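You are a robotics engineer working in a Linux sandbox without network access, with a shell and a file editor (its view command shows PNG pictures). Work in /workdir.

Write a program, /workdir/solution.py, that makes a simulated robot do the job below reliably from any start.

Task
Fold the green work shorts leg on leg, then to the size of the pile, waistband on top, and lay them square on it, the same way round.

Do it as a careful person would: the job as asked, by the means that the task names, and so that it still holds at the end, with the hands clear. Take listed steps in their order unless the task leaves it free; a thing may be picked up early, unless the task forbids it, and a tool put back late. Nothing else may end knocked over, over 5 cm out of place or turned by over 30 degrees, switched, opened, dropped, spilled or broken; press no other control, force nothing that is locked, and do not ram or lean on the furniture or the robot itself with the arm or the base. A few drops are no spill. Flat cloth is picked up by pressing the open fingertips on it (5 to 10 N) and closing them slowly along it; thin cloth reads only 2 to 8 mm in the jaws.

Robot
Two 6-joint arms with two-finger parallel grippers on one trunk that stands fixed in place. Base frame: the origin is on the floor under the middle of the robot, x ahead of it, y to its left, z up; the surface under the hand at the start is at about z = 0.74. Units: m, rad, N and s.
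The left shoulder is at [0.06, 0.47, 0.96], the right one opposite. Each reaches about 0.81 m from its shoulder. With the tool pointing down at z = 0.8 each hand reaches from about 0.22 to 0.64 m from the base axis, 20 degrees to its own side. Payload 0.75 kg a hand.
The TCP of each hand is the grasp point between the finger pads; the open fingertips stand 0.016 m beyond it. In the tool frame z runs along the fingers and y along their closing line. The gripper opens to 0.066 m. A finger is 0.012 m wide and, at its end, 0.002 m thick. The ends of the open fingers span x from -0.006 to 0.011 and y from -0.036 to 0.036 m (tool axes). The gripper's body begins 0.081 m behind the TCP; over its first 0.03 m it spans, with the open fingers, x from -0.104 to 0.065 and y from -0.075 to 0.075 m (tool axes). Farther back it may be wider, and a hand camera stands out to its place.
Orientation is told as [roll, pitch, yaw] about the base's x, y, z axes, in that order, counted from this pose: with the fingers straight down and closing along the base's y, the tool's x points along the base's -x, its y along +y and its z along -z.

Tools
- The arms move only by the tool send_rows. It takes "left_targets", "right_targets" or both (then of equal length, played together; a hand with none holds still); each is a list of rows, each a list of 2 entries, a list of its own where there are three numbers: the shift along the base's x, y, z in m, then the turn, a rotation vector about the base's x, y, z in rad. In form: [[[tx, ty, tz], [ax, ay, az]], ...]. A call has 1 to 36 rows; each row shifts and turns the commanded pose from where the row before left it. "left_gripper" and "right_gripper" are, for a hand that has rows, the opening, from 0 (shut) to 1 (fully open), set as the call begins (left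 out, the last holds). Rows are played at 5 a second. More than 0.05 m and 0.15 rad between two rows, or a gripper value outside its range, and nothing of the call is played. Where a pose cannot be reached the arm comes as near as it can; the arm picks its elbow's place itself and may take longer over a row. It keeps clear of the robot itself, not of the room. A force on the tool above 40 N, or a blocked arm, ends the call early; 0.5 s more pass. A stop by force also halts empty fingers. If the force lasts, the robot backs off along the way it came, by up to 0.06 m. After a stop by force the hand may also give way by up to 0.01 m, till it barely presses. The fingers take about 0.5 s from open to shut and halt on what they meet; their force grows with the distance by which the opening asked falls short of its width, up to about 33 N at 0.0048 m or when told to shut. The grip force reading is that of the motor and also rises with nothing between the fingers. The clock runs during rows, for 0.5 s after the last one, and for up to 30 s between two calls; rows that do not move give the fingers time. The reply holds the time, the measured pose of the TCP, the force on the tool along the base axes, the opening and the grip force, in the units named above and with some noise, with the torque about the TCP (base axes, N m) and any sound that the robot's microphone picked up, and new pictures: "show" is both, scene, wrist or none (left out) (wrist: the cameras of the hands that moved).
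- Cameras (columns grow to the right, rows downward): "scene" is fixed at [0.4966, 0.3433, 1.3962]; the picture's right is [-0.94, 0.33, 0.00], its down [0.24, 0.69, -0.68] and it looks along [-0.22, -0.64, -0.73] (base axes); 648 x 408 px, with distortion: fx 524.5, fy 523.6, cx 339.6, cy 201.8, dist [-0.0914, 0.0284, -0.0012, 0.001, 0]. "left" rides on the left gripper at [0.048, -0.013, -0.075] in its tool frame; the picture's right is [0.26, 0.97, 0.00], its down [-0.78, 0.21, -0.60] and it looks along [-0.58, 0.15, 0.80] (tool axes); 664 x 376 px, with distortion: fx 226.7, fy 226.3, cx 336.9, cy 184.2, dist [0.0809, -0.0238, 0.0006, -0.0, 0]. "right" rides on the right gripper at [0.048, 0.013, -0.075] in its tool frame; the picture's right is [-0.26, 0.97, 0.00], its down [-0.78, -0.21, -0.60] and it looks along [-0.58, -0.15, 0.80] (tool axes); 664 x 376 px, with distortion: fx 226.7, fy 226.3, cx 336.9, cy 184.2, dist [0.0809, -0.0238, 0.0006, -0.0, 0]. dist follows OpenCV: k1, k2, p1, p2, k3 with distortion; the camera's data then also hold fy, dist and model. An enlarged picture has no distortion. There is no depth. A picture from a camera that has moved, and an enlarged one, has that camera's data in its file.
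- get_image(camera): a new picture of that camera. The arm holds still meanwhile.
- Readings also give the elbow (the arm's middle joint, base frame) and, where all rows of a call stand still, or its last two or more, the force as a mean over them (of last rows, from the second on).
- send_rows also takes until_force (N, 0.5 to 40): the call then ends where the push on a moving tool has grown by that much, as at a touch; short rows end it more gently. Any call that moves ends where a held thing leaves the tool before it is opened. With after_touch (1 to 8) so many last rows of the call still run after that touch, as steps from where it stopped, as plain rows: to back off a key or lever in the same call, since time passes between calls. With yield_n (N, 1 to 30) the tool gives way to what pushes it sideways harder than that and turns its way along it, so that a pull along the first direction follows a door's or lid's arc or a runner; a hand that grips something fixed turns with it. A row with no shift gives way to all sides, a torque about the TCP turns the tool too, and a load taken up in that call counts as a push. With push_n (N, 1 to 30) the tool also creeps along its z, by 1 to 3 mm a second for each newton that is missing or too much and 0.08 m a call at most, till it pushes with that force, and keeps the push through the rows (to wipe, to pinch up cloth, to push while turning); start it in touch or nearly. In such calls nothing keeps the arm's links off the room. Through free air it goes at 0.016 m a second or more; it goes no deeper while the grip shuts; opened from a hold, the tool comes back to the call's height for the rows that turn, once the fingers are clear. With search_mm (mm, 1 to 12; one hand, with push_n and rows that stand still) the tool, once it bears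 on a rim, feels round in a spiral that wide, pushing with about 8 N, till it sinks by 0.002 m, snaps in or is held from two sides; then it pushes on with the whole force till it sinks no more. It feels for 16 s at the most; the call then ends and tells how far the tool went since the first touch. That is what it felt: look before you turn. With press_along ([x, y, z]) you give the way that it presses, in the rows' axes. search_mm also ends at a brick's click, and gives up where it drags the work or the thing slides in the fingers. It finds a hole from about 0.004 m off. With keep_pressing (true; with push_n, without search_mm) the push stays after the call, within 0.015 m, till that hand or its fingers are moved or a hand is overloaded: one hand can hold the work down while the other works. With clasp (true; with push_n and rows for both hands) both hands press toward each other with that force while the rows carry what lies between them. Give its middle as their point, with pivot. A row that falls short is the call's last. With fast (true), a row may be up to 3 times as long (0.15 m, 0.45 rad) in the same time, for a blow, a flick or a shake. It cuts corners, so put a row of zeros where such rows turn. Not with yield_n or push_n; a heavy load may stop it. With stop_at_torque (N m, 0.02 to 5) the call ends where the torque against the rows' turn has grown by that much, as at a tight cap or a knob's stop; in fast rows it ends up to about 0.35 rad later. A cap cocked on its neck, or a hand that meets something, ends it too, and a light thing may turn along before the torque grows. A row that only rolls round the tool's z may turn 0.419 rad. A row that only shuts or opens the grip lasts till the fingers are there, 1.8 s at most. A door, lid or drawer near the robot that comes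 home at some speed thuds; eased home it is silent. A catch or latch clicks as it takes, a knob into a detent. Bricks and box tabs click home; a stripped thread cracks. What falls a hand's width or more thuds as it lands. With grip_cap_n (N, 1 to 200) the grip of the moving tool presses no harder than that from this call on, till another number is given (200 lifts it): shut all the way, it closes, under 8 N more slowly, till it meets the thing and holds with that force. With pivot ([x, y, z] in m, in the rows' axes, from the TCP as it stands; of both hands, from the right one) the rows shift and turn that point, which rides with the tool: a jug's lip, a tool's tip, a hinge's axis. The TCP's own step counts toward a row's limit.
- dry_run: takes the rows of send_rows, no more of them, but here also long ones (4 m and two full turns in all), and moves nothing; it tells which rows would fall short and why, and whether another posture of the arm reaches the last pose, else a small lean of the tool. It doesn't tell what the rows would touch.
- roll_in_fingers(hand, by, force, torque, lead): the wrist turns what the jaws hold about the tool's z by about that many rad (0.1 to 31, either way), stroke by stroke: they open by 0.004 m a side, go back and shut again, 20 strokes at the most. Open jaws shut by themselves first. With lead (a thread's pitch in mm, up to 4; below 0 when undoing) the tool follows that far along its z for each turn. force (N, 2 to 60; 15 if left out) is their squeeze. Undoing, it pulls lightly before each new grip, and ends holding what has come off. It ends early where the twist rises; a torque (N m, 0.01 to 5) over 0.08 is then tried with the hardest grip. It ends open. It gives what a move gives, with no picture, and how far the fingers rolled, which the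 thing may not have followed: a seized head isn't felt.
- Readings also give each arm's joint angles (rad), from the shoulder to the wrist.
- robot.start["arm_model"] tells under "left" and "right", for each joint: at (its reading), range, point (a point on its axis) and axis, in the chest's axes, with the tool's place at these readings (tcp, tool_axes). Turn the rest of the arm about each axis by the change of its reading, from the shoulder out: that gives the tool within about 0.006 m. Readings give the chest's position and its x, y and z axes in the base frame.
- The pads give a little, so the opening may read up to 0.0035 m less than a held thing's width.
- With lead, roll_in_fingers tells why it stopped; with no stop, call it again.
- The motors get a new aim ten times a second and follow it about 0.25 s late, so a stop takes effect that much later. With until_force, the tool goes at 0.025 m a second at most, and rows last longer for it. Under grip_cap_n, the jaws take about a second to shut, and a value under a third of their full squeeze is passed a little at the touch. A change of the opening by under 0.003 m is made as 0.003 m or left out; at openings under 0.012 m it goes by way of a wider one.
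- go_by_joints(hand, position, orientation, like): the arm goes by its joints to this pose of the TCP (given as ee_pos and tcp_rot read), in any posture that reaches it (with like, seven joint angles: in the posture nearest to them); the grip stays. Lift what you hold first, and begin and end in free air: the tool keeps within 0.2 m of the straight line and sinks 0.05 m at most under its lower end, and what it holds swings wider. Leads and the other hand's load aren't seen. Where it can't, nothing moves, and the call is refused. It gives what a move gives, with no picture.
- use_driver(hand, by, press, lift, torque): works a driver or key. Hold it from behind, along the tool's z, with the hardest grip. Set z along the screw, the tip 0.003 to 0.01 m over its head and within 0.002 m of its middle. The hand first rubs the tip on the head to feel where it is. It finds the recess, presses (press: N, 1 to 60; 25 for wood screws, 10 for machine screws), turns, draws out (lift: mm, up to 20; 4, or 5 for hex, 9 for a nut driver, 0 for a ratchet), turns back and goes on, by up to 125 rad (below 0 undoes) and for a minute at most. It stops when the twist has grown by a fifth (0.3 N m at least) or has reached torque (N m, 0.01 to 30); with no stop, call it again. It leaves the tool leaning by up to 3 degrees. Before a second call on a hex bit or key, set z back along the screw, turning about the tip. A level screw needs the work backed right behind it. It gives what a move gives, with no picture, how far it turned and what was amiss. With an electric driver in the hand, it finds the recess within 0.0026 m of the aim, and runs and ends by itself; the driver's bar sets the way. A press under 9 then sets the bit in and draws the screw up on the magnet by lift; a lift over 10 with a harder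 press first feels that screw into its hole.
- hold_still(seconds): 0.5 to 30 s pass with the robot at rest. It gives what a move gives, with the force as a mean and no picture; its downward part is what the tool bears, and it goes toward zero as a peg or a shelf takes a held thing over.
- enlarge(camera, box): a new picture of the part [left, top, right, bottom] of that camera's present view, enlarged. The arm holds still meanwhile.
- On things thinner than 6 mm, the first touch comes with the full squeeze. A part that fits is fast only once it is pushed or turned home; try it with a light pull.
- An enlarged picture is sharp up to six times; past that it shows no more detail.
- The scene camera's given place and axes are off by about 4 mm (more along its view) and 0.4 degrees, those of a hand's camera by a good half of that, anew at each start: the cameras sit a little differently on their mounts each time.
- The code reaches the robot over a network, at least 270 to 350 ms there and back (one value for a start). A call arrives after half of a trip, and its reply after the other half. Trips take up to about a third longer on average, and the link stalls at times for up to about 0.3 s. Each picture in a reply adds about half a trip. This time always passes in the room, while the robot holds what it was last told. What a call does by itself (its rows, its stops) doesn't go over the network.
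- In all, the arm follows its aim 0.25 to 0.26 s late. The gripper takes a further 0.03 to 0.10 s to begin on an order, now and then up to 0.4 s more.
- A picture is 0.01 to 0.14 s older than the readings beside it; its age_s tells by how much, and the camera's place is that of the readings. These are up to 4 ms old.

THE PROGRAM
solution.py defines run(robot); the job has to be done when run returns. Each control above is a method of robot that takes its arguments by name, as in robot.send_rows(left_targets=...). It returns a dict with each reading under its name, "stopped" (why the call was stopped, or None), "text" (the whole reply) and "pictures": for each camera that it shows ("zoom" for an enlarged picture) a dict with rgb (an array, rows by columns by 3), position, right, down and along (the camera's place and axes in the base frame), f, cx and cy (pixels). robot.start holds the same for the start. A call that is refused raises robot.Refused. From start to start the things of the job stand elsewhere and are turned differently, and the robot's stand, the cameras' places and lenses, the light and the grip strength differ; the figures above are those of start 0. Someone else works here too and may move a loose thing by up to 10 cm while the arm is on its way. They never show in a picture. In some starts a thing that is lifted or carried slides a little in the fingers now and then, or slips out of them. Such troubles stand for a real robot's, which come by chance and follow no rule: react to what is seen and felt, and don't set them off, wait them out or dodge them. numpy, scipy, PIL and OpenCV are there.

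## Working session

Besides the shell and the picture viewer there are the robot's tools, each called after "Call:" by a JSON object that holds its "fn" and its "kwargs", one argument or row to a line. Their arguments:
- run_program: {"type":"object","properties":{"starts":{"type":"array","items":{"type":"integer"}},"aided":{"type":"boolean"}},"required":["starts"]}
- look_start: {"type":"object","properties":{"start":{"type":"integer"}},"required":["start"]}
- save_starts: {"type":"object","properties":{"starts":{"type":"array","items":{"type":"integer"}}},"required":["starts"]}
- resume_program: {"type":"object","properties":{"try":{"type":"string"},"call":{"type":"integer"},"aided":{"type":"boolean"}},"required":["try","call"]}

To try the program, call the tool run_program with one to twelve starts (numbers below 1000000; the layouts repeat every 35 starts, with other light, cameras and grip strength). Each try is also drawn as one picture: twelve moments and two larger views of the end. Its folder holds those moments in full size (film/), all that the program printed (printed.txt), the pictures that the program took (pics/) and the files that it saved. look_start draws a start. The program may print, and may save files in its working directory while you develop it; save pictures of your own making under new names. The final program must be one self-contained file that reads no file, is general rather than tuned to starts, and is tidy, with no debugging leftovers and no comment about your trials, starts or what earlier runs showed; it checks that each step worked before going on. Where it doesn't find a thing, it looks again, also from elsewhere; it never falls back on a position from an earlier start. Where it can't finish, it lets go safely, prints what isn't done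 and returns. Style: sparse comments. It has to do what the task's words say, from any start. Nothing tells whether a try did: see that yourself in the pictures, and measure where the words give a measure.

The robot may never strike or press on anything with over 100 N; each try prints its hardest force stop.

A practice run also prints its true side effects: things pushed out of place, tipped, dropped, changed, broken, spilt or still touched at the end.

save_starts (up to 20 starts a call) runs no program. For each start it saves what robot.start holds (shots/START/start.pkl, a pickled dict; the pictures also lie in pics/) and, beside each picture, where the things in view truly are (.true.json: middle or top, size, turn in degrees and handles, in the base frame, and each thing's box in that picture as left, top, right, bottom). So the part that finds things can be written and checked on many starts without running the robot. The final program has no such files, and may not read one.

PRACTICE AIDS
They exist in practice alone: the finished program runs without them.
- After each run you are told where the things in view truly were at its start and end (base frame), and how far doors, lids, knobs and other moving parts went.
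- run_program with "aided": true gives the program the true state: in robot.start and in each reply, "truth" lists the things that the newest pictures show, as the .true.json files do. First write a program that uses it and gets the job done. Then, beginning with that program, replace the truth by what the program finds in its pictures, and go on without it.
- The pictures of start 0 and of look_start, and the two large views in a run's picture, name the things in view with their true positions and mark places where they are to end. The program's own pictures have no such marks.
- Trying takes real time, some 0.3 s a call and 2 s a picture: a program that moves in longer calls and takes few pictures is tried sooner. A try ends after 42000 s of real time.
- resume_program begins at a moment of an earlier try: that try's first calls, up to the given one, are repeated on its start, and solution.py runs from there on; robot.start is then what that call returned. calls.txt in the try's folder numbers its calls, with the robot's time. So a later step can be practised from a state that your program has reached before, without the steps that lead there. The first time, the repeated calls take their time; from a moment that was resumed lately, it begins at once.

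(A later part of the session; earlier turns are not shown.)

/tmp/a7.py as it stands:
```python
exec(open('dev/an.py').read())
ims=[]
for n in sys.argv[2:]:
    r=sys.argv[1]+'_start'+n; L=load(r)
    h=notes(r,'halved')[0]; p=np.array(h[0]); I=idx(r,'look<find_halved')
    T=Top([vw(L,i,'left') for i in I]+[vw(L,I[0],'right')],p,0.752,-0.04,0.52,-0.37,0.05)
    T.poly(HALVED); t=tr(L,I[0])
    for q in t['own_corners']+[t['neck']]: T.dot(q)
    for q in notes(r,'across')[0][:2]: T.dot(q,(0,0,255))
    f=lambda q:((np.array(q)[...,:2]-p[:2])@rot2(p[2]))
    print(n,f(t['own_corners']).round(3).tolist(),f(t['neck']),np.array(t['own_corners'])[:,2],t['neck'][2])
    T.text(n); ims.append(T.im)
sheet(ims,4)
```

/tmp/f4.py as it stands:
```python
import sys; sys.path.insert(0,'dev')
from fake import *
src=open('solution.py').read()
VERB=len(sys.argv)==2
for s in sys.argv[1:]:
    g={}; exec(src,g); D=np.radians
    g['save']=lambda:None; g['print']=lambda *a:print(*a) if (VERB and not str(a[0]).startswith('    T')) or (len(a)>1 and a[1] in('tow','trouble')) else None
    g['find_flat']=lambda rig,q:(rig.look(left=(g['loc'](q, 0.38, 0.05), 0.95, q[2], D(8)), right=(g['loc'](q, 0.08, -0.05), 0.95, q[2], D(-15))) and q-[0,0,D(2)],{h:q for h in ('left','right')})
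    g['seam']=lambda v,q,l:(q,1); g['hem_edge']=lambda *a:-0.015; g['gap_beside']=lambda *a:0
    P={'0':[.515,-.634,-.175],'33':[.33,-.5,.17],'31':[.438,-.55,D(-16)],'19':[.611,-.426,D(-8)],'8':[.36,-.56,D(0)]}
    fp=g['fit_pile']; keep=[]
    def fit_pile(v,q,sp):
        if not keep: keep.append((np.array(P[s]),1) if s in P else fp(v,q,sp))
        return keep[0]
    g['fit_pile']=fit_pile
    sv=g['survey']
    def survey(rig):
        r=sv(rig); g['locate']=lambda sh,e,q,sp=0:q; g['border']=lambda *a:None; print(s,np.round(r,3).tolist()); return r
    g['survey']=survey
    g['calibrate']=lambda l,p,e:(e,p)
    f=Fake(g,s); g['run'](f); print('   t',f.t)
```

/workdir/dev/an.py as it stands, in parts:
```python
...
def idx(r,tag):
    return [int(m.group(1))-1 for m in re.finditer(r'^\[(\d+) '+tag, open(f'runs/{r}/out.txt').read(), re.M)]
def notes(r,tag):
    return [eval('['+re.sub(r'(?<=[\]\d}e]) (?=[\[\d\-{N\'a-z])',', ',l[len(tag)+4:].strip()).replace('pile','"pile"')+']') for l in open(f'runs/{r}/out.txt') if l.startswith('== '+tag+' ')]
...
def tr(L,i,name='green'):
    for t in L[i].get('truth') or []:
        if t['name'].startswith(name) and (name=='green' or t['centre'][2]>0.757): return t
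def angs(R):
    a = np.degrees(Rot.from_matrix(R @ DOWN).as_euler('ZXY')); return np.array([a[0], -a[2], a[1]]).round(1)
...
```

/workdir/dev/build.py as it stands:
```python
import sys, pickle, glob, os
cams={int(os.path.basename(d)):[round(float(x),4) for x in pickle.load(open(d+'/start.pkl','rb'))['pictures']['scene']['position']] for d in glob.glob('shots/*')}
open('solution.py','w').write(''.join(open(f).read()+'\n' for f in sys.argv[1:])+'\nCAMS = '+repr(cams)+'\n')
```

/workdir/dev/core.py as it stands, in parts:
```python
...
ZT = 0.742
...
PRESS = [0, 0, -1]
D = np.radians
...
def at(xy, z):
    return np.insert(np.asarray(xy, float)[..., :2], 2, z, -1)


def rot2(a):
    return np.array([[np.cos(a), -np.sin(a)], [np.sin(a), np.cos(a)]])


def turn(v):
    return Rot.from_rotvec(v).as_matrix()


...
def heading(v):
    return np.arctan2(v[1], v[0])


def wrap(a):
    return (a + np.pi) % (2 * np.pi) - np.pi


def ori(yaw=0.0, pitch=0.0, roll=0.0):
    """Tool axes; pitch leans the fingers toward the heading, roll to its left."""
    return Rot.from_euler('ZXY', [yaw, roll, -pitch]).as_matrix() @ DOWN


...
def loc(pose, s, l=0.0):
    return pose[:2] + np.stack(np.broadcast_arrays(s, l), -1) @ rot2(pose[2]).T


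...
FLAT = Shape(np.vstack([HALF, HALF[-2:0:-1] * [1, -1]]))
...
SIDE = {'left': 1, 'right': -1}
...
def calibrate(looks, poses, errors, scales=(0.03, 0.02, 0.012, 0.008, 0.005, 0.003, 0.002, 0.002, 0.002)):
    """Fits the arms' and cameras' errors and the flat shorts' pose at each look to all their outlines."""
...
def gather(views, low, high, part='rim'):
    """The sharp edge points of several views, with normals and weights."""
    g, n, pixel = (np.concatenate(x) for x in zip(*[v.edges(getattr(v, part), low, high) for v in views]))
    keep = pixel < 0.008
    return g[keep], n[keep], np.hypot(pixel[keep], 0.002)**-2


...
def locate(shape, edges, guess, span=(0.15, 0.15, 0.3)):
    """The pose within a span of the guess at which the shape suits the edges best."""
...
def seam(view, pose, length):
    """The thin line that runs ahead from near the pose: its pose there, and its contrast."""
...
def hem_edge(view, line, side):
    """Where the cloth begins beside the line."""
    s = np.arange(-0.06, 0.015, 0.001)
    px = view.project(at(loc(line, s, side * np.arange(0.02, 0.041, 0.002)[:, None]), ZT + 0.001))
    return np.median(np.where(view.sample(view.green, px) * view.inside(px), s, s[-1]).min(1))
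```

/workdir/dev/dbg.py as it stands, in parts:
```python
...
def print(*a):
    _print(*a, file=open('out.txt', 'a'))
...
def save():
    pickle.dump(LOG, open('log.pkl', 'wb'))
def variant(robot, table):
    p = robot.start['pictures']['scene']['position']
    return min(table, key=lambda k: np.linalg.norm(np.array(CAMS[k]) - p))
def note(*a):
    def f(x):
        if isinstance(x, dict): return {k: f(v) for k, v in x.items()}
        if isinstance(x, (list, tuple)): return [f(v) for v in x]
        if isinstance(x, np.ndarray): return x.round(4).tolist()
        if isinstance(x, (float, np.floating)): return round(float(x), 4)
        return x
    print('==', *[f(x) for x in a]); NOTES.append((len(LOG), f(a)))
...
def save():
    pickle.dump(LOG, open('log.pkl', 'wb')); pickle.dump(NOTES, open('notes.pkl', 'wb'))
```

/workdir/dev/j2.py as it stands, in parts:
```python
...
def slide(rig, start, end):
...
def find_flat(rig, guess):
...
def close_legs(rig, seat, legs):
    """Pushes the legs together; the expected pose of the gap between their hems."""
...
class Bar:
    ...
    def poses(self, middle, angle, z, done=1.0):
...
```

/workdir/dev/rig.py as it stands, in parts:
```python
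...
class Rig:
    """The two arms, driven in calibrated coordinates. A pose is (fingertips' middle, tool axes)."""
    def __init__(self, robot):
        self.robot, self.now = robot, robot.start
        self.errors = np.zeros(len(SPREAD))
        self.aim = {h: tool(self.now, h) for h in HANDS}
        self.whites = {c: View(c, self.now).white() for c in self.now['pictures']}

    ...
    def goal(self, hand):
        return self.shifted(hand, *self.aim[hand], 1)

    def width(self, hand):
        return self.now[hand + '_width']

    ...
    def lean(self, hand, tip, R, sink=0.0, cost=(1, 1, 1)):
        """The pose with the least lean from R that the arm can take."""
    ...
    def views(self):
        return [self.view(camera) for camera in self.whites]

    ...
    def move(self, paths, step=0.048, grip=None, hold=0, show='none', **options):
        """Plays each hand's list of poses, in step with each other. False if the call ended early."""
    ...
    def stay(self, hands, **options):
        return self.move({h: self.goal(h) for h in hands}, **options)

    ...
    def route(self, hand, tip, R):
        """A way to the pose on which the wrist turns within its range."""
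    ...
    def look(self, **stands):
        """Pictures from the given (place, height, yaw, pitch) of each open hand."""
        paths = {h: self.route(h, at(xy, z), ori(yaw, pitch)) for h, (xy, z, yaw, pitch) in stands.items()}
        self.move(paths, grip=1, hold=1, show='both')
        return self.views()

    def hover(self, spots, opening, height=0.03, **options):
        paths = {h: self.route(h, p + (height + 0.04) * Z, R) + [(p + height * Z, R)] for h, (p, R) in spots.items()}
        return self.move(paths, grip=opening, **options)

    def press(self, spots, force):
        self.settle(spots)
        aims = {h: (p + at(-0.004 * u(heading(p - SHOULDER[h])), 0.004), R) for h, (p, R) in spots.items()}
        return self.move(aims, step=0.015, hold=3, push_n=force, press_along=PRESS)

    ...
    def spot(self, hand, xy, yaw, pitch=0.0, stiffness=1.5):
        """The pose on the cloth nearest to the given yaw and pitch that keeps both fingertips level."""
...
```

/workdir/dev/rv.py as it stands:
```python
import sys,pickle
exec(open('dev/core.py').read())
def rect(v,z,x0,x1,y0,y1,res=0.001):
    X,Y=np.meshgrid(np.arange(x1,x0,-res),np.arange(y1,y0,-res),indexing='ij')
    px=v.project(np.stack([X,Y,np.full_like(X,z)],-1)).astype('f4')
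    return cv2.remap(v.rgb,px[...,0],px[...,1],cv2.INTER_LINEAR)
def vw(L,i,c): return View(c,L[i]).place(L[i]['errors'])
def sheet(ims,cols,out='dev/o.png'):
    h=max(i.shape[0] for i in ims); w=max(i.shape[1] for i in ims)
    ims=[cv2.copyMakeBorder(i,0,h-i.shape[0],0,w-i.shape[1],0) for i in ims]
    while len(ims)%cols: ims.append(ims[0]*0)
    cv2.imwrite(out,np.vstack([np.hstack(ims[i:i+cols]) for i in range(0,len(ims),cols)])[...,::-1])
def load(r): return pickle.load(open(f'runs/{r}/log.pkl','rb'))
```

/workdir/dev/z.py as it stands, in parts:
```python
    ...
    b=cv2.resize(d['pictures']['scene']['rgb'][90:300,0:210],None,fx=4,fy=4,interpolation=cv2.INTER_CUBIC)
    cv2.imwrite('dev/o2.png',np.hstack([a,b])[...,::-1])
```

View /workdir/dev/o.png

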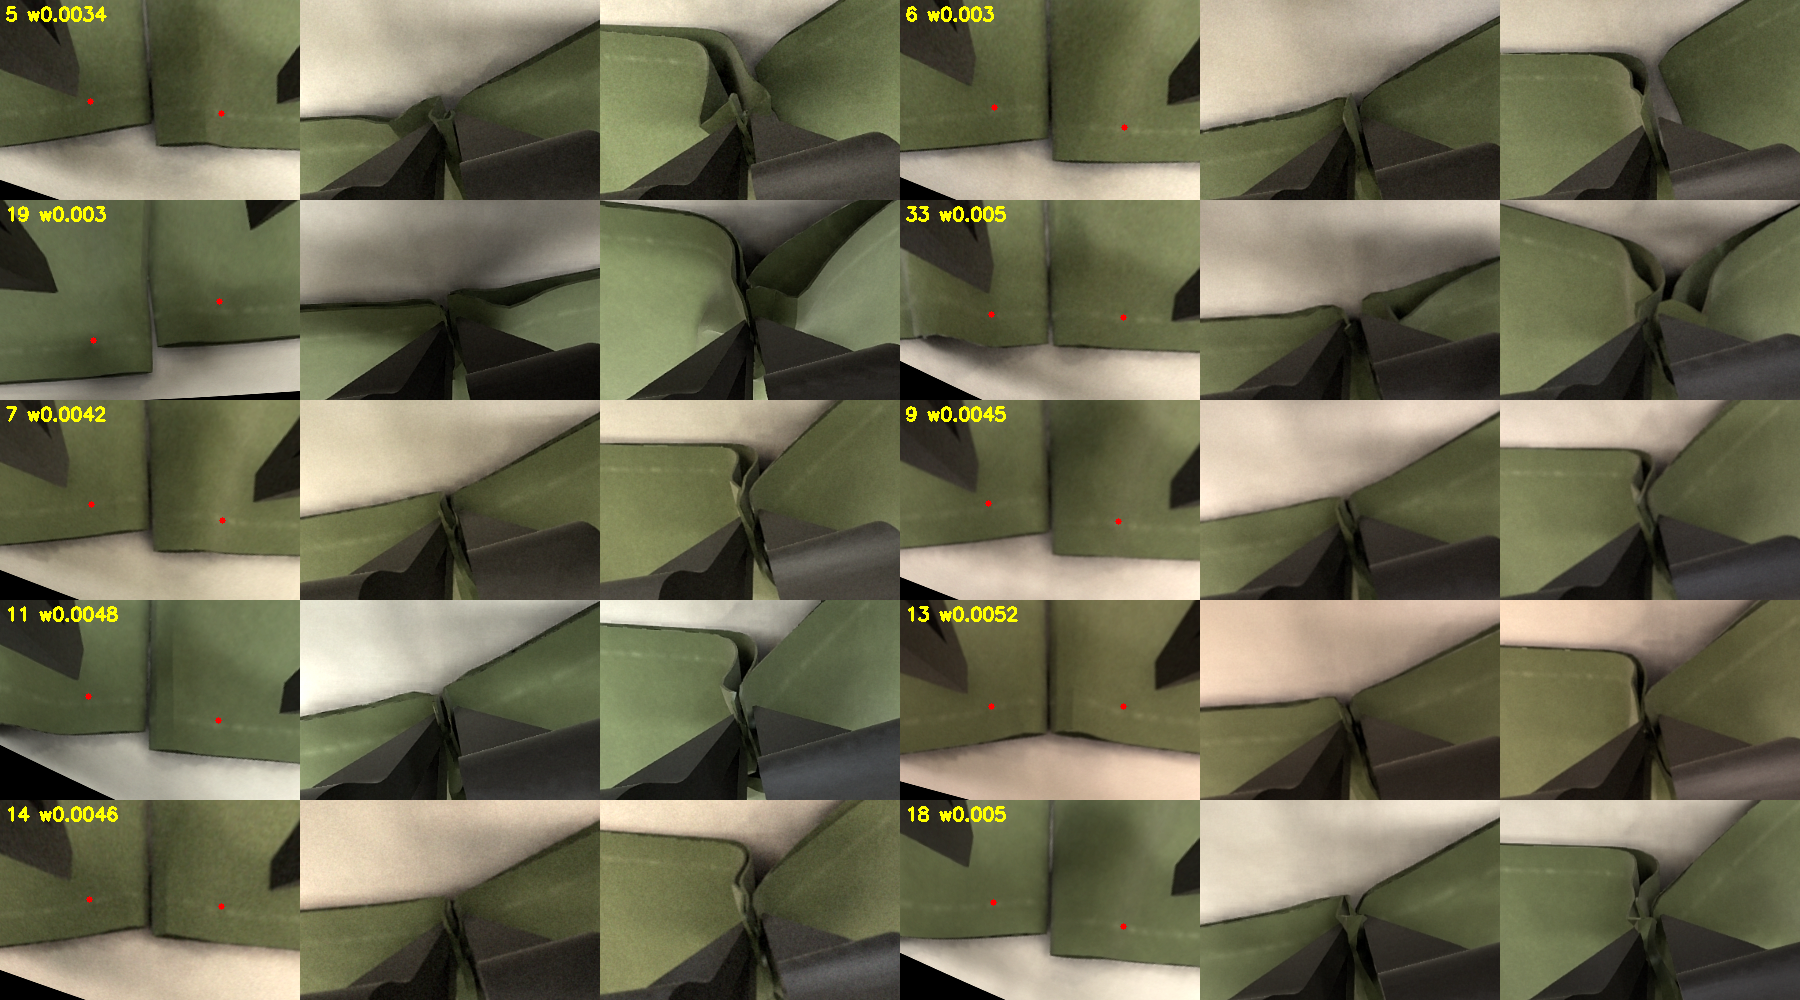

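```bash
cd /workdir && cat > dev/x1.py <<'E'


def run(robot):
    T = {5: (3, 0), 6: (8, 0), 33: (13, 0), 7: (3, 1), 9: (8, 1), 11: (13, 1), 19: (8, 0), 10: (13, 0), 15: (8, 1), 18: (13, 1), 26: (3, 1), 14: (3, 0)}
    k = variant(robot, T); aim, slow = T[k]; print(k, T[k])
    rig = Rig(robot)
    try:
        pose = np.array([0.22, 0.04, 0])
        looks = [rig.views()]
        looks.append(rig.look(left=([0.36, 0.25], 0.93, D(-50), D(-10)), right=([0.36, -0.1], 0.93, D(50), D(-10))))
        pose = locate(FLAT, gather(looks[0], ZT, ZT), pose)
        rig.errors, poses = calibrate(looks, [pose] * 2, rig.errors)
        pose = poses[-1]
        x = np.clip(pose[0] - 0.02, 0.232, 0.26)
        seat = np.array([x, np.clip(pose[1], 0.02, 0.055), D(22 + (x - 0.232) * 100)])
        slide(rig, pose, seat)
        seat, legs = find_flat(rig, seat)
        guess = close_legs(rig, seat, legs)
        rig.move({'left': rig.route('left', at(loc(seat, 0.3, 0.2), 0.93), ori(seat[2] + D(60), D(-5)))}, grip=1)
        rig.hover({'right': rig.spot('right', guess, seat[2], 0, 4)}, 1, 0.04, show='wrist', hold=1)
        view = rig.view('right')
        line, contrast = seam(view, guess, 0.06)
        left, right = (loc(line, hem_edge(view, line, k) + 0.016, 0.03 * k + aim / 1000) for k in SIDE.values())
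        yaw = seat[2] + np.clip(wrap(heading(left - right) - np.pi / 2 - seat[2]), -0.25, 0.25)
        spots = {'right': rig.spot('right', (left + right) / 2, yaw, 0, 4)}
        note('hem', guess, line, contrast, left, right)
        rig.hover(spots, 1, 0.025)
        rig.press(spots, 8)
        for _ in range(2):
            off = {h: np.arcsin(R[2, 1]) - np.arcsin(rig.pose(h)[1][2, 1]) for h, (_, R) in spots.items()}
            if max(map(abs, off.values())) > D(0.45):
                rig.move({h: (rig.goal(h)[0], rig.goal(h)[1] @ turn([-1.2 * off[h], 0, 0])) for h in spots}, hold=1, push_n=8, press_along=PRESS)
        note('pressed', aim, slow)
        if slow:
            for g in (0.8, 0.6, 0.4):
                rig.stay(spots, grip=g, show='wrist')
        rig.stay(spots, grip=0, show='wrist')
        note('shut', rig.width('right'))
        tip, R = rig.pose('right')
        for s, l, z in ((0.008, 0.03, 0.1), (0.008, -0.005, 0.1), (0.03, 0.06, 0.12), (0.03, -0.04, 0.12), (0.09, 0, 0.2)):
            rig.move({'right': rig.lean('right', at(loc(np.r_[tip[:2], seat[2]], s, l), ZT + z), R)}, show='wrist')
        note('hems', rig.width('right'))
    finally:
        save()
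E
python3 dev/build.py dev/core.py dev/rig.py dev/dbg.py dev/j2.py dev/x1.py; python3 /tmp/f4.py 19 2>&1 | tail -3 | cut -c1-150
```

```text
    r [0.362 0.104 0.95 ] [27.4 20.7 14. ] err [-0.  0.  8.] [ 0.  0. -0.] F [1.4, 0.7, 0.6] Tx 0.02 w 0.004
== hems 0.004
   t 36.0
```

Call:
{"fn": "run_program", "kwargs": {
  "starts": [5,6,33,7,9,11,19,10,15,18,26,14],
  "aided": true
}}

```text
start 5: the program ran to its end; ended at 39 s after 20 calls; force stops 0; side effects: ws shorts is still touched; picture: runs/018_start5/film.png
truly, at the start (base frame, m): green work shorts middle [0.418, 0.02, 0.743], its own corners (two of the hem, then the upper outer ends) [[0.18, 0.337, 0.746], [0.18, -0.297, 0.746], [0.659, -0.179, 0.747], [0.659, 0.214, 0.751]], the middle of its top edge [0.66, 0.02, 0.742], 100% lying open; folded work shorts middle [0.479, -0.518, 0.764], turned -70.0 degrees; folded work shorts middle [0.455, -0.512, 0.748], turned -72.0 degrees
truly, at the end (base frame, m): green work shorts middle [0.449, 0.098, 0.777], its own corners (two of the hem, then the upper outer ends) [[0.169, 0.086, 0.752], [0.219, -0.004, 0.743], [0.697, -0.034, 0.745], [0.584, 0.342, 0.75]], the middle of its top edge [0.664, 0.163, 0.742], 63% lying open

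start 6: the program ran to its end; ended at 43 s after 20 calls; force stops 0; side effects: ws shorts is still touched; picture: runs/018_start6/film.png
truly, at the start (base frame, m): green work shorts middle [0.418, 0.02, 0.743], its own corners (two of the hem, then the upper outer ends) [[0.18, 0.337, 0.746], [0.18, -0.297, 0.746], [0.66, -0.178, 0.747], [0.659, 0.215, 0.751]], the middle of its top edge [0.66, 0.02, 0.742], 100% lying open
truly, at the end (base frame, m): green work shorts middle [0.448, 0.104, 0.778], its own corners (two of the hem, then the upper outer ends) [[0.202, 0.08, 0.742], [0.226, 0.012, 0.742], [0.686, -0.036, 0.745], [0.587, 0.342, 0.75]], the middle of its top edge [0.665, 0.163, 0.742], 63% lying open

start 33: the program ran to its end; ended at 45 s after 22 calls; force stops 0; side effects: ws shorts is still touched; picture: runs/018_start33/film.png
truly, at the start (base frame, m): green work shorts middle [0.418, 0.12, 0.743], its own corners (two of the hem, then the upper outer ends) [[0.18, 0.437, 0.746], [0.18, -0.197, 0.746], [0.66, -0.079, 0.747], [0.659, 0.314, 0.751]], the middle of its top edge [0.66, 0.12, 0.742], 100% lying open
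truly, at the end (base frame, m): green work shorts middle [0.444, 0.123, 0.758], its own corners (two of the hem, then the upper outer ends) [[0.182, 0.156, 0.743], [0.288, -0.169, 0.742], [0.693, -0.011, 0.745], [0.6, 0.373, 0.75]], the middle of its top edge [0.657, 0.185, 0.742], 77% lying open

start 7: the program ran to its end; ended at 45 s after 23 calls; force stops 0; side effects: ws shorts is still touched; picture: runs/018_start7/film.png
truly, at the start (base frame, m): green work shorts middle [0.418, 0.02, 0.743], its own corners (two of the hem, then the upper outer ends) [[0.18, 0.337, 0.746], [0.18, -0.297, 0.746], [0.659, -0.179, 0.747], [0.659, 0.214, 0.751]], the middle of its top edge [0.66, 0.02, 0.742], 100% lying open
truly, at the end (base frame, m): green work shorts middle [0.448, 0.104, 0.782], its own corners (two of the hem, then the upper outer ends) [[0.209, 0.067, 0.743], [0.228, 0.027, 0.748], [0.68, -0.035, 0.745], [0.584, 0.342, 0.75]], the middle of its top edge [0.663, 0.164, 0.742], 61% lying open

start 9: the program ran to its end; ended at 48 s after 25 calls; force stops 0; side effects: ws shorts is still touched; picture: runs/018_start9/film.png
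truly, at the start (base frame, m): green work shorts middle [0.418, 0.02, 0.743], its own corners (two of the hem, then the upper outer ends) [[0.18, 0.337, 0.746], [0.18, -0.297, 0.746], [0.659, -0.179, 0.747], [0.659, 0.214, 0.751]], the middle of its top edge [0.66, 0.02, 0.742], 100% lying open
truly, at the end (base frame, m): green work shorts middle [0.451, 0.105, 0.766], its own corners (two of the hem, then the upper outer ends) [[0.179, 0.137, 0.755], [0.22, -0.073, 0.755], [0.704, -0.035, 0.745], [0.608, 0.347, 0.75]], the middle of its top edge [0.672, 0.162, 0.742], 71% lying open

start 11: the program ran to its end; ended at 48 s after 24 calls; force stops 0; side effects: ws shorts is still touched; picture: runs/018_start11/film.png
truly, at the start (base frame, m): green work shorts middle [0.418, -0.03, 0.743], its own corners (two of the hem, then the upper outer ends) [[0.18, 0.287, 0.746], [0.18, -0.347, 0.746], [0.659, -0.229, 0.747], [0.659, 0.164, 0.751]], the middle of its top edge [0.66, -0.03, 0.742], 100% lying open
truly, at the end (base frame, m): green work shorts middle [0.442, 0.104, 0.782], its own corners (two of the hem, then the upper outer ends) [[0.22, 0.05, 0.742], [0.21, 0.012, 0.742], [0.672, -0.038, 0.745], [0.579, 0.34, 0.75]], the middle of its top edge [0.658, 0.161, 0.742], 60% lying open

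start 19: the program ran to its end; ended at 43 s after 20 calls; force stops 0; side effects: ws shorts is still touched; picture: runs/018_start19/film.png
truly, at the start (base frame, m): green work shorts middle [0.518, 0.12, 0.743], its own corners (two of the hem, then the upper outer ends) [[0.28, 0.437, 0.746], [0.28, -0.197, 0.746], [0.76, -0.079, 0.747], [0.759, 0.314, 0.751]], the middle of its top edge [0.76, 0.12, 0.742], 100% lying open
truly, at the end (base frame, m): green work shorts middle [0.491, 0.175, 0.766], its own corners (two of the hem, then the upper outer ends) [[0.218, 0.181, 0.742], [0.273, 0.031, 0.742], [0.746, 0.049, 0.745], [0.621, 0.421, 0.75]], the middle of its top edge [0.703, 0.243, 0.742], 69% lying open

start 10: the program ran to its end; ended at 42 s after 21 calls; force stops 0; side effects: ws shorts is still touched; picture: runs/018_start10/film.png
truly, at the start (base frame, m): green work shorts middle [0.468, 0.12, 0.743], its own corners (two of the hem, then the upper outer ends) [[0.23, 0.437, 0.746], [0.23, -0.197, 0.746], [0.71, -0.079, 0.747], [0.709, 0.314, 0.751]], the middle of its top edge [0.71, 0.12, 0.742], 100% lying open
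truly, at the end (base frame, m): green work shorts middle [0.461, 0.142, 0.759], its own corners (two of the hem, then the upper outer ends) [[0.226, 0.176, 0.742], [0.278, -0.161, 0.743], [0.732, 0.033, 0.745], [0.594, 0.403, 0.75]], the middle of its top edge [0.674, 0.224, 0.742], 80% lying open

start 15: the program ran to its end; ended at 45 s after 24 calls; force stops 0; side effects: ws shorts is still touched; picture: runs/018_start15/film.png
truly, at the start (base frame, m): green work shorts middle [0.418, -0.03, 0.743], its own corners (two of the hem, then the upper outer ends) [[0.18, 0.287, 0.746], [0.18, -0.347, 0.746], [0.659, -0.229, 0.747], [0.659, 0.164, 0.751]], the middle of its top edge [0.66, -0.03, 0.742], 100% lying open; folded work shorts middle [0.388, -0.557, 0.764], turned -86.0 degrees; folded work shorts middle [0.369, -0.558, 0.748], turned -89.0 degrees
truly, at the end (base frame, m): green work shorts middle [0.456, 0.096, 0.777], its own corners (two of the hem, then the upper outer ends) [[0.206, 0.062, 0.743], [0.231, -0.036, 0.745], [0.704, -0.032, 0.745], [0.584, 0.341, 0.75]], the middle of its top edge [0.669, 0.165, 0.742], 65% lying open

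start 18: the program ran to its end; ended at 46 s after 23 calls; force stops 0; side effects: ws shorts is still touched; picture: runs/018_start18/film.png
truly, at the start (base frame, m): green work shorts middle [0.418, 0.02, 0.743], its own corners (two of the hem, then the upper outer ends) [[0.18, 0.337, 0.746], [0.18, -0.297, 0.746], [0.66, -0.178, 0.747], [0.659, 0.215, 0.751]], the middle of its top edge [0.66, 0.02, 0.742], 100% lying open
truly, at the end (base frame, m): green work shorts middle [0.457, 0.105, 0.778], its own corners (two of the hem, then the upper outer ends) [[0.216, 0.065, 0.743], [0.223, -0.021, 0.746], [0.696, -0.031, 0.745], [0.596, 0.347, 0.75]], the middle of its top edge [0.673, 0.167, 0.742], 63% lying open

start 26: the program ran to its end; ended at 45 s after 23 calls; force stops 0; side effects: ws shorts is still touched; picture: runs/018_start26/film.png
truly, at the start (base frame, m): green work shorts middle [0.469, 0.133, 0.743], its own corners (two of the hem, then the upper outer ends) [[0.242, 0.458, 0.746], [0.221, -0.176, 0.746], [0.704, -0.073, 0.747], [0.716, 0.319, 0.751]], the middle of its top edge [0.711, 0.125, 0.742], 100% lying open; folded work shorts middle [0.39, -0.453, 0.764], turned -90.0 degrees; folded work shorts middle [0.37, -0.455, 0.748], turned -93.0 degrees
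truly, at the end (base frame, m): green work shorts middle [0.46, 0.161, 0.764], its own corners (two of the hem, then the upper outer ends) [[0.193, 0.182, 0.744], [0.236, -0.029, 0.756], [0.715, 0.031, 0.745], [0.606, 0.409, 0.75]], the middle of its top edge [0.676, 0.226, 0.742], 71% lying open

start 14: the program ran to its end; ended at 43 s after 21 calls; force stops 0; side effects: ws shorts is still touched; picture: runs/018_start14/film.png
truly, at the start (base frame, m): green work shorts middle [0.418, 0.02, 0.743], its own corners (two of the hem, then the upper outer ends) [[0.18, 0.337, 0.746], [0.18, -0.297, 0.746], [0.659, -0.179, 0.747], [0.659, 0.214, 0.751]], the middle of its top edge [0.66, 0.02, 0.742], 100% lying open
truly, at the end (base frame, m): green work shorts middle [0.449, 0.1, 0.773], its own corners (two of the hem, then the upper outer ends) [[0.18, 0.097, 0.752], [0.217, -0.065, 0.749], [0.701, -0.03, 0.745], [0.589, 0.346, 0.751]], the middle of its top edge [0.669, 0.167, 0.742], 68% lying open
```

```bash
cd /workdir; cat > /tmp/d3.py <<'E'
exec(open('dev/an.py').read())
ims=[];ims2=[]
def br(im): return np.clip(im*(110/np.median(im[...,1]))*0.9,0,255).astype('u1')
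for n in sys.argv[2:]:
    r=sys.argv[1]+'_start'+n; L=load(r); N={a[0]:(i,a) for i,a in pickle.load(open(f'runs/{r}/notes.pkl','rb'))}
    line=np.array(N['hem'][1][2]); i,a=N['pressed']; j=N['shut'][0]; p,R=pose(L,i-1,'right')
    print(n,a[1:],'off',(1000*(p[:2]-line[:2])@rot2(line[2])).round(0),'roll',angs(R)[2],'w',[round(1e3*l['right_width'],1) for l in L[j-1:]],'slip',(1000*(pose(L,j-1,'right')[0]-p)@R).round(1)[:2])
    for k in (j-1,j+2,j+3):
        im=br(L[k]['pictures']['right']['rgb'][10:210,180:480]); cv2.putText(im,f'{n} {a[1:]}',(5,20),0,0.6,(255,255,0),2); ims.append(im)
    if j-i>1:
        for k in range(i,j): ims2.append(br(L[k]['pictures']['right']['rgb'][40:240,130:530]))
sheet(ims,6)
if ims2: sheet(ims2,4,'dev/o2.png')
E
python3 /tmp/d3.py 018 5 14 6 19 33 10 7 26 9 15 11 18
```

```text
5 [3, 0] off [5. 1.] roll 0.4 w [4.9, 4.9, 4.9, 4.9, 4.9, 4.9] slip [-1.5  2.4]
14 [3, 0] off [5. 2.] roll 0.2 w [4.9, 4.7, 4.7, 4.7, 4.7, 4.7] slip [ 1.1 -0. ]
6 [8, 0] off [2. 7.] roll 0.3 w [6.3, 4.6, 4.6, 4.6, 4.6, 4.6] slip [-1.4  2.7]
19 [8, 0] off [-1.  7.] roll 0.4 w [7.3, 6.0, 6.0, 5.1, 5.1, 5.1] slip [-1.6  0.6]
33 [13, 0] off [ 8. 10.] roll 0.5 w [3.9, 3.7, 3.7, 3.7, 3.7, 3.7] slip [-0.4  1.3]
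10 [13, 0] off [-4. 14.] roll -0.0 w [3.4, 3.2, 3.2, 3.2, 3.2, 3.2] slip [-0.1  2.7]
7 [3, 1] off [6. 1.] roll 0.4 w [8.4, 4.6, 4.6, 4.6, 4.6, 4.6] slip [-0.5  0.3]
26 [3, 1] off [-3.  2.] roll 0.3 w [3.4, 3.3, 3.3, 3.3, 3.3, 3.3] slip [-2.4  0.7]
9 [8, 1] off [6. 8.] roll 0.1 w [3.3, 3.3, 3.3, 3.3, 3.3, 3.3] slip [0.1 1.6]
15 [8, 1] off [6. 8.] roll 0.4 w [3.7, 3.7, 3.7, 3.7, 3.7, 3.7] slip [-1.2  0.1]
11 [13, 1] off [ 5. 14.] roll -0.1 w [5.3, 4.2, 4.2, 4.2, 4.2, 4.2] slip [0.4 1.2]
18 [13, 1] off [ 3. 11.] roll 0.3 w [6.6, 4.3, 4.3, 4.3, 4.3, 4.3] slip [-2.2  4.8]
```

View /workdir/dev/o.png

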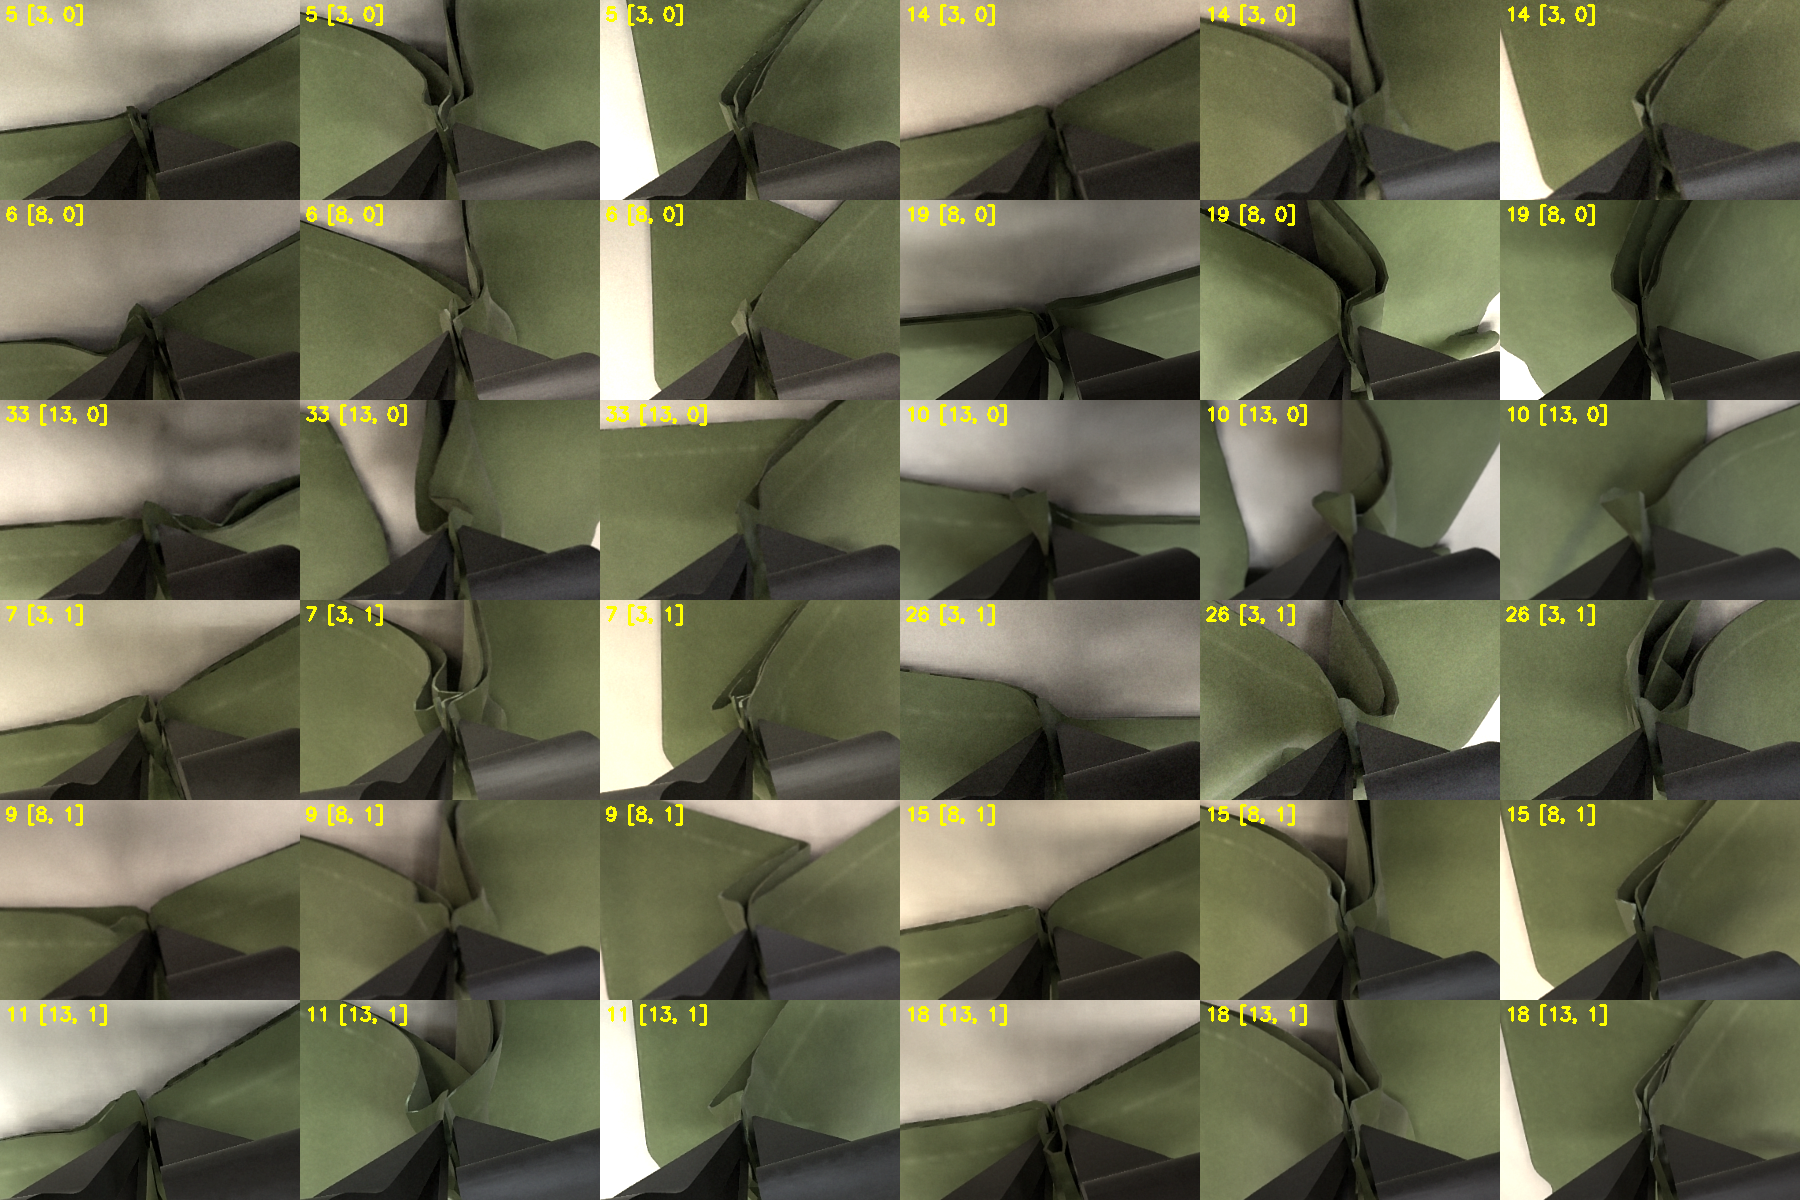

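View /workdir/dev/o2.png

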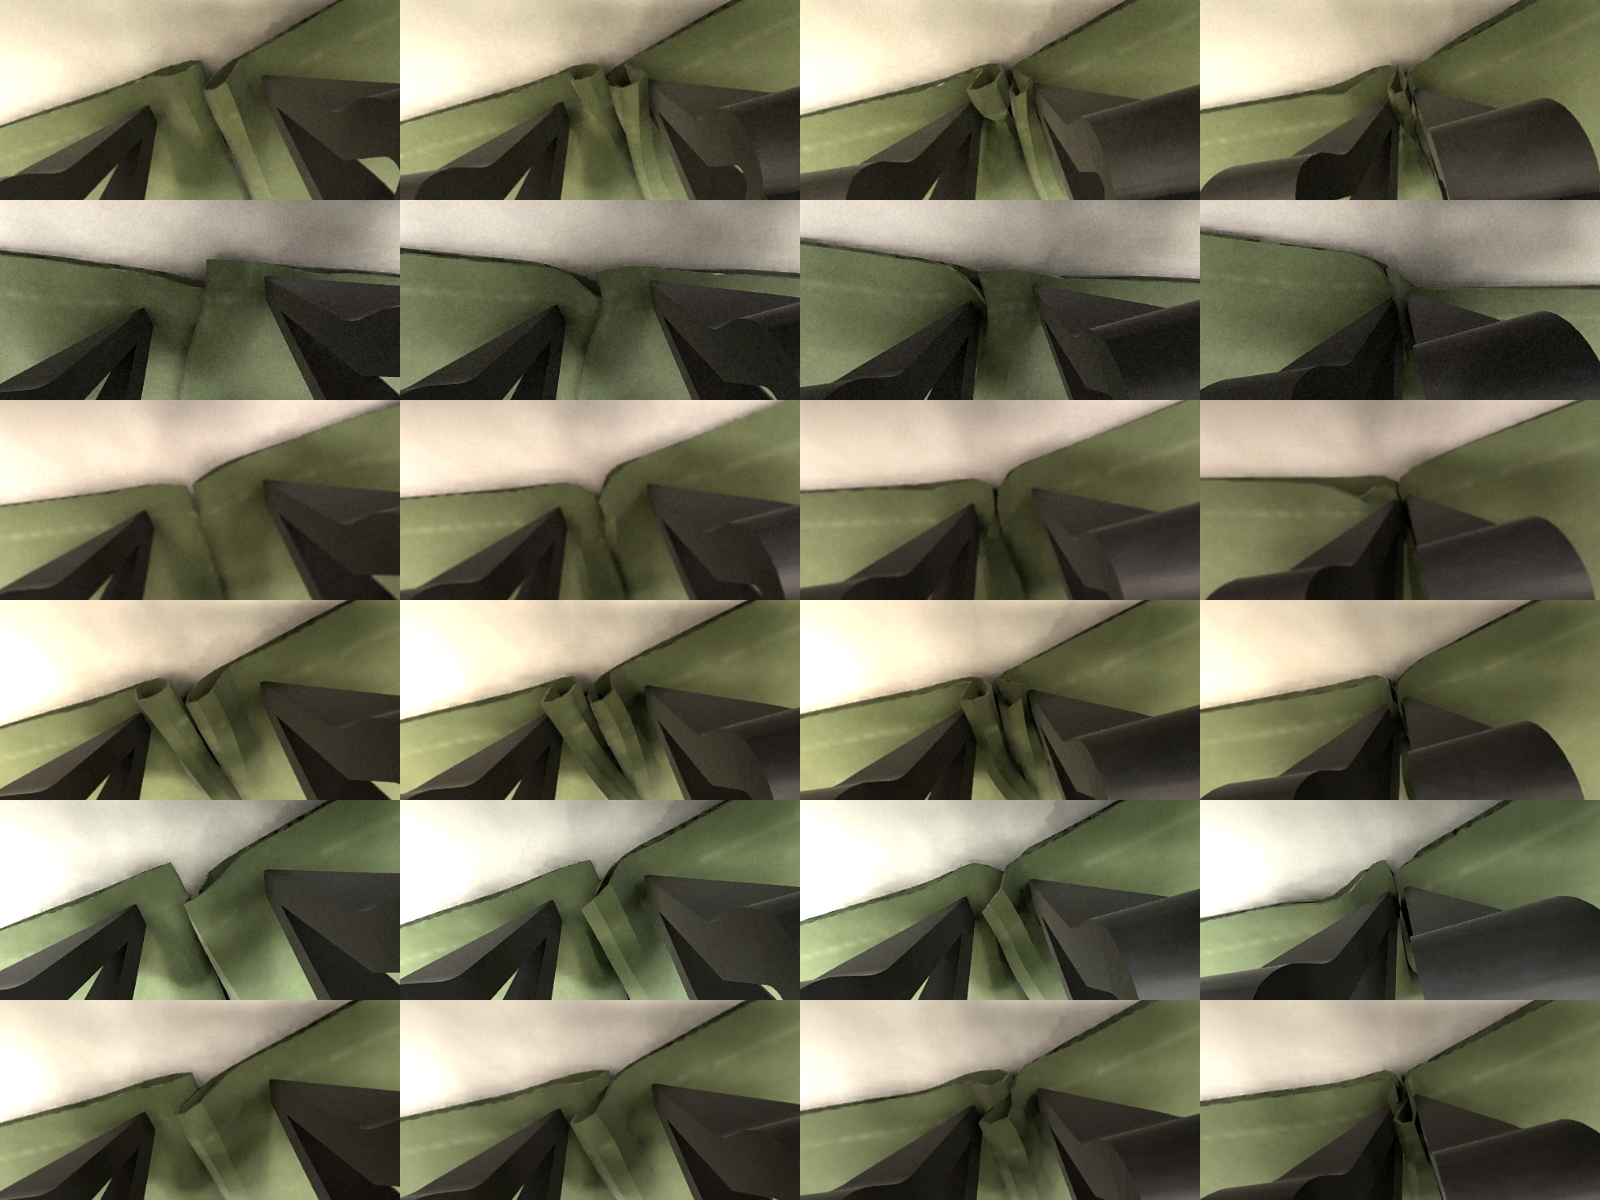

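```bash
cd /workdir && cat > /tmp/e1.py <<'E'
exec(open('dev/an.py').read())
def fit(a,b):
    a,b=np.array(a),np.array(b); ca,cb=a.mean(0),b.mean(0); H=(a-ca).T@(b-cb); t=np.arctan2(H[0,1]-H[1,0],H[0,0]+H[1,1]); return t,cb-rot2(t)@ca
mm=lambda x:np.round(1000*np.array(x)).astype(int).tolist()
for n in sys.argv[2:]:
    r=sys.argv[1]+'_start'+n; L=load(r); NN=pickle.load(open(f'runs/{r}/notes.pkl','rb')); N={a[0]:(i,a) for i,a in NN}
    if 'end' not in N: continue
    i,a=N['halved']; p=np.array(a[1]); t=tr(L,i-1) or tr(L,i-3)
    f=lambda q:((np.array(q)[...,:2]-p[:2])@rot2(p[2]))
    h=f(t['own_corners']+[t['neck']])
    j=idx(r,'play<fold_across')[0]-1; A,B=f(pose(L,j,'left')[0]),f(pose(L,j,'right')[0])
    print('##',n,'A',mm(A),'B',mm(B),'half: hem',mm(h[:2]),'waist',mm(h[2:4]),'neck',mm(h[4]),'spine',[x and mm(x) for x in a[3][2:4]])
    P=[tr(L,i,'folded') for i in range(len(L)) if tr(L,i,'folded')][-1]; t=tr(L,len(L)-1)
    g=lambda q:((np.array(q)[...,:2]-P['centre'][:2])@rot2(D(P['yaw']+90)))
    e=np.array(t['own_corners']+[t['neck']])[:,:2]; aa,c=fit(e[[2,3,4,4]],h[[2,3,4,4]]); e2=e@rot2(aa).T+c
    allp=g(t['corners']+t['own_corners']+[t['neck']]); lo,hi=allp.min(0),allp.max(0)
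    print('     dl',mm(e2[:2,1]-h[:2,1]),'| pile: corners',mm(g(t['corners'])),'hem',mm(g(t['own_corners'][:2])),'edges waist/fold/spine/outer',mm([hi[0]-.139,-.139-lo[0],hi[1]-.1585,-.1585-lo[1]]),'top',t['top_z'])
E
python3 /tmp/e1.py 017 19 33 15 6 7 9 11 13 14 18; python3 /tmp/a7.py 017 19 33 6 7 9 11 13 14 >/dev/null
```

```text
## 19 A [204, -39] B [208, -255] half: hem [[-10, -250], [12, -312]] waist [[481, -189], [467, -199]] neck [469, -15] spine [[-19, 73], [-11, 96]]
     dl [-34, 6] | pile: corners [[65, -117], [123, 157], [-146, 151], [-146, -131]] hem [[65, -117], [20, -140]] edges waist/fold/spine/outer [-9, 7, -2, -19] top 0.809
## 33 A [199, -42] B [206, -256] half: hem [[-1, -302], [0, -297]] waist [[476, -191], [470, -201]] neck [472, -26] spine [[-23, 75], [-13, 54]]
     dl [8, 6] | pile: corners [[-163, -126], [109, -50], [112, 145], [-164, 137]] hem [[27, -136], [7, -132]] edges waist/fold/spine/outer [-23, 25, -14, -23] top 0.803
## 15 A [198, -38] B [201, -254] half: hem [[9, -310], [-28, -208]] waist [[460, -188], [482, -193]] neck [470, -14] spine [[-15, 69], [-4, 76]]
     dl [7, 4] | pile: corners [[-142, -132], [132, -36], [125, 154], [-153, 167]] hem [[39, -139], [67, -42]] edges waist/fold/spine/outer [-7, 14, 9, -19] top 0.805
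## 6 A [193, -43] B [198, -256] half: hem [[6, -313], [-1, -297]] waist [[476, -181], [478, -188]] neck [465, -5] spine [[-19, 96], [-7, 83]]
     dl [6, -8] | pile: corners [[-142, -133], [142, -21], [117, 167], [-159, 130]] hem [[40, -141], [23, -141]] edges waist/fold/spine/outer [3, 20, 8, -17] top 0.805
## 7 A [199, -46] B [203, -259] half: hem [[-1, -302], [0, -307]] waist [[475, -194], [475, -198]] neck [471, -19] spine [[-25, 130], [-14, 71]]
     dl [14, 14] | pile: corners [[-150, -140], [42, -146], [113, 138], [-170, 117]] hem [[46, -140], [22, -144]] edges waist/fold/spine/outer [-20, 31, -21, -13] top 0.802
## 9 A [199, -34] B [206, -248] half: hem [[-1, -301], [-5, -300]] waist [[474, -192], [473, -194]] neck [470, -22] spine [[-15, 79], [-12, 37]]
     dl [6, 10] | pile: corners [[53, -113], [131, 160], [-155, 162], [-144, -102]] hem [[53, -113], [41, -108]] edges waist/fold/spine/outer [-8, 16, 4, -45] top 0.806
## 11 A [196, -37] B [202, -250] half: hem [[-2, -273], [6, -303]] waist [[483, -192], [474, -191]] neck [478, -20] spine [[-15, 102], [-10, 33]]
     dl [2, 8] | pile: corners [[46, -103], [120, 159], [-161, 161], [-152, -109]] hem [[50, -95], [17, -118]] edges waist/fold/spine/outer [-19, 22, 2, -41] top 0.81
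## 13 A [200, -42] B [205, -257] half: hem [[1, -307], [0, -305]] waist [[477, -187], [472, -193]] neck [473, -16] spine [[-21, 90], [-13, 85]]
     dl [9, 20] | pile: corners [[48, -137], [112, 157], [-167, 131], [-141, -130]] hem [[48, -137], [32, -125]] edges waist/fold/spine/outer [-18, 28, -2, -21] top 0.802
## 14 A [199, -40] B [203, -255] half: hem [[12, -316], [5, -314]] waist [[482, -196], [474, -182]] neck [469, -7] spine [[-19, 140], [-11, 64]]
     dl [37, 27] | pile: corners [[-137, -121], [126, -33], [127, 158], [-155, 154]] hem [[53, -110], [37, -117]] edges waist/fold/spine/outer [-4, 16, 0, -37] top 0.804
## 18 A [198, -42] B [204, -255] half: hem [[6, -312], [-7, -301]] waist [[473, -200], [465, -200]] neck [471, -22] spine [[-18, 115], [-15, 3]]
     dl [9, 1] | pile: corners [[-141, -117], [48, -126], [124, 160], [-144, 163]] hem [[48, -126], [32, -123]] edges waist/fold/spine/outer [-5, 5, 4, -33] top 0.806
```

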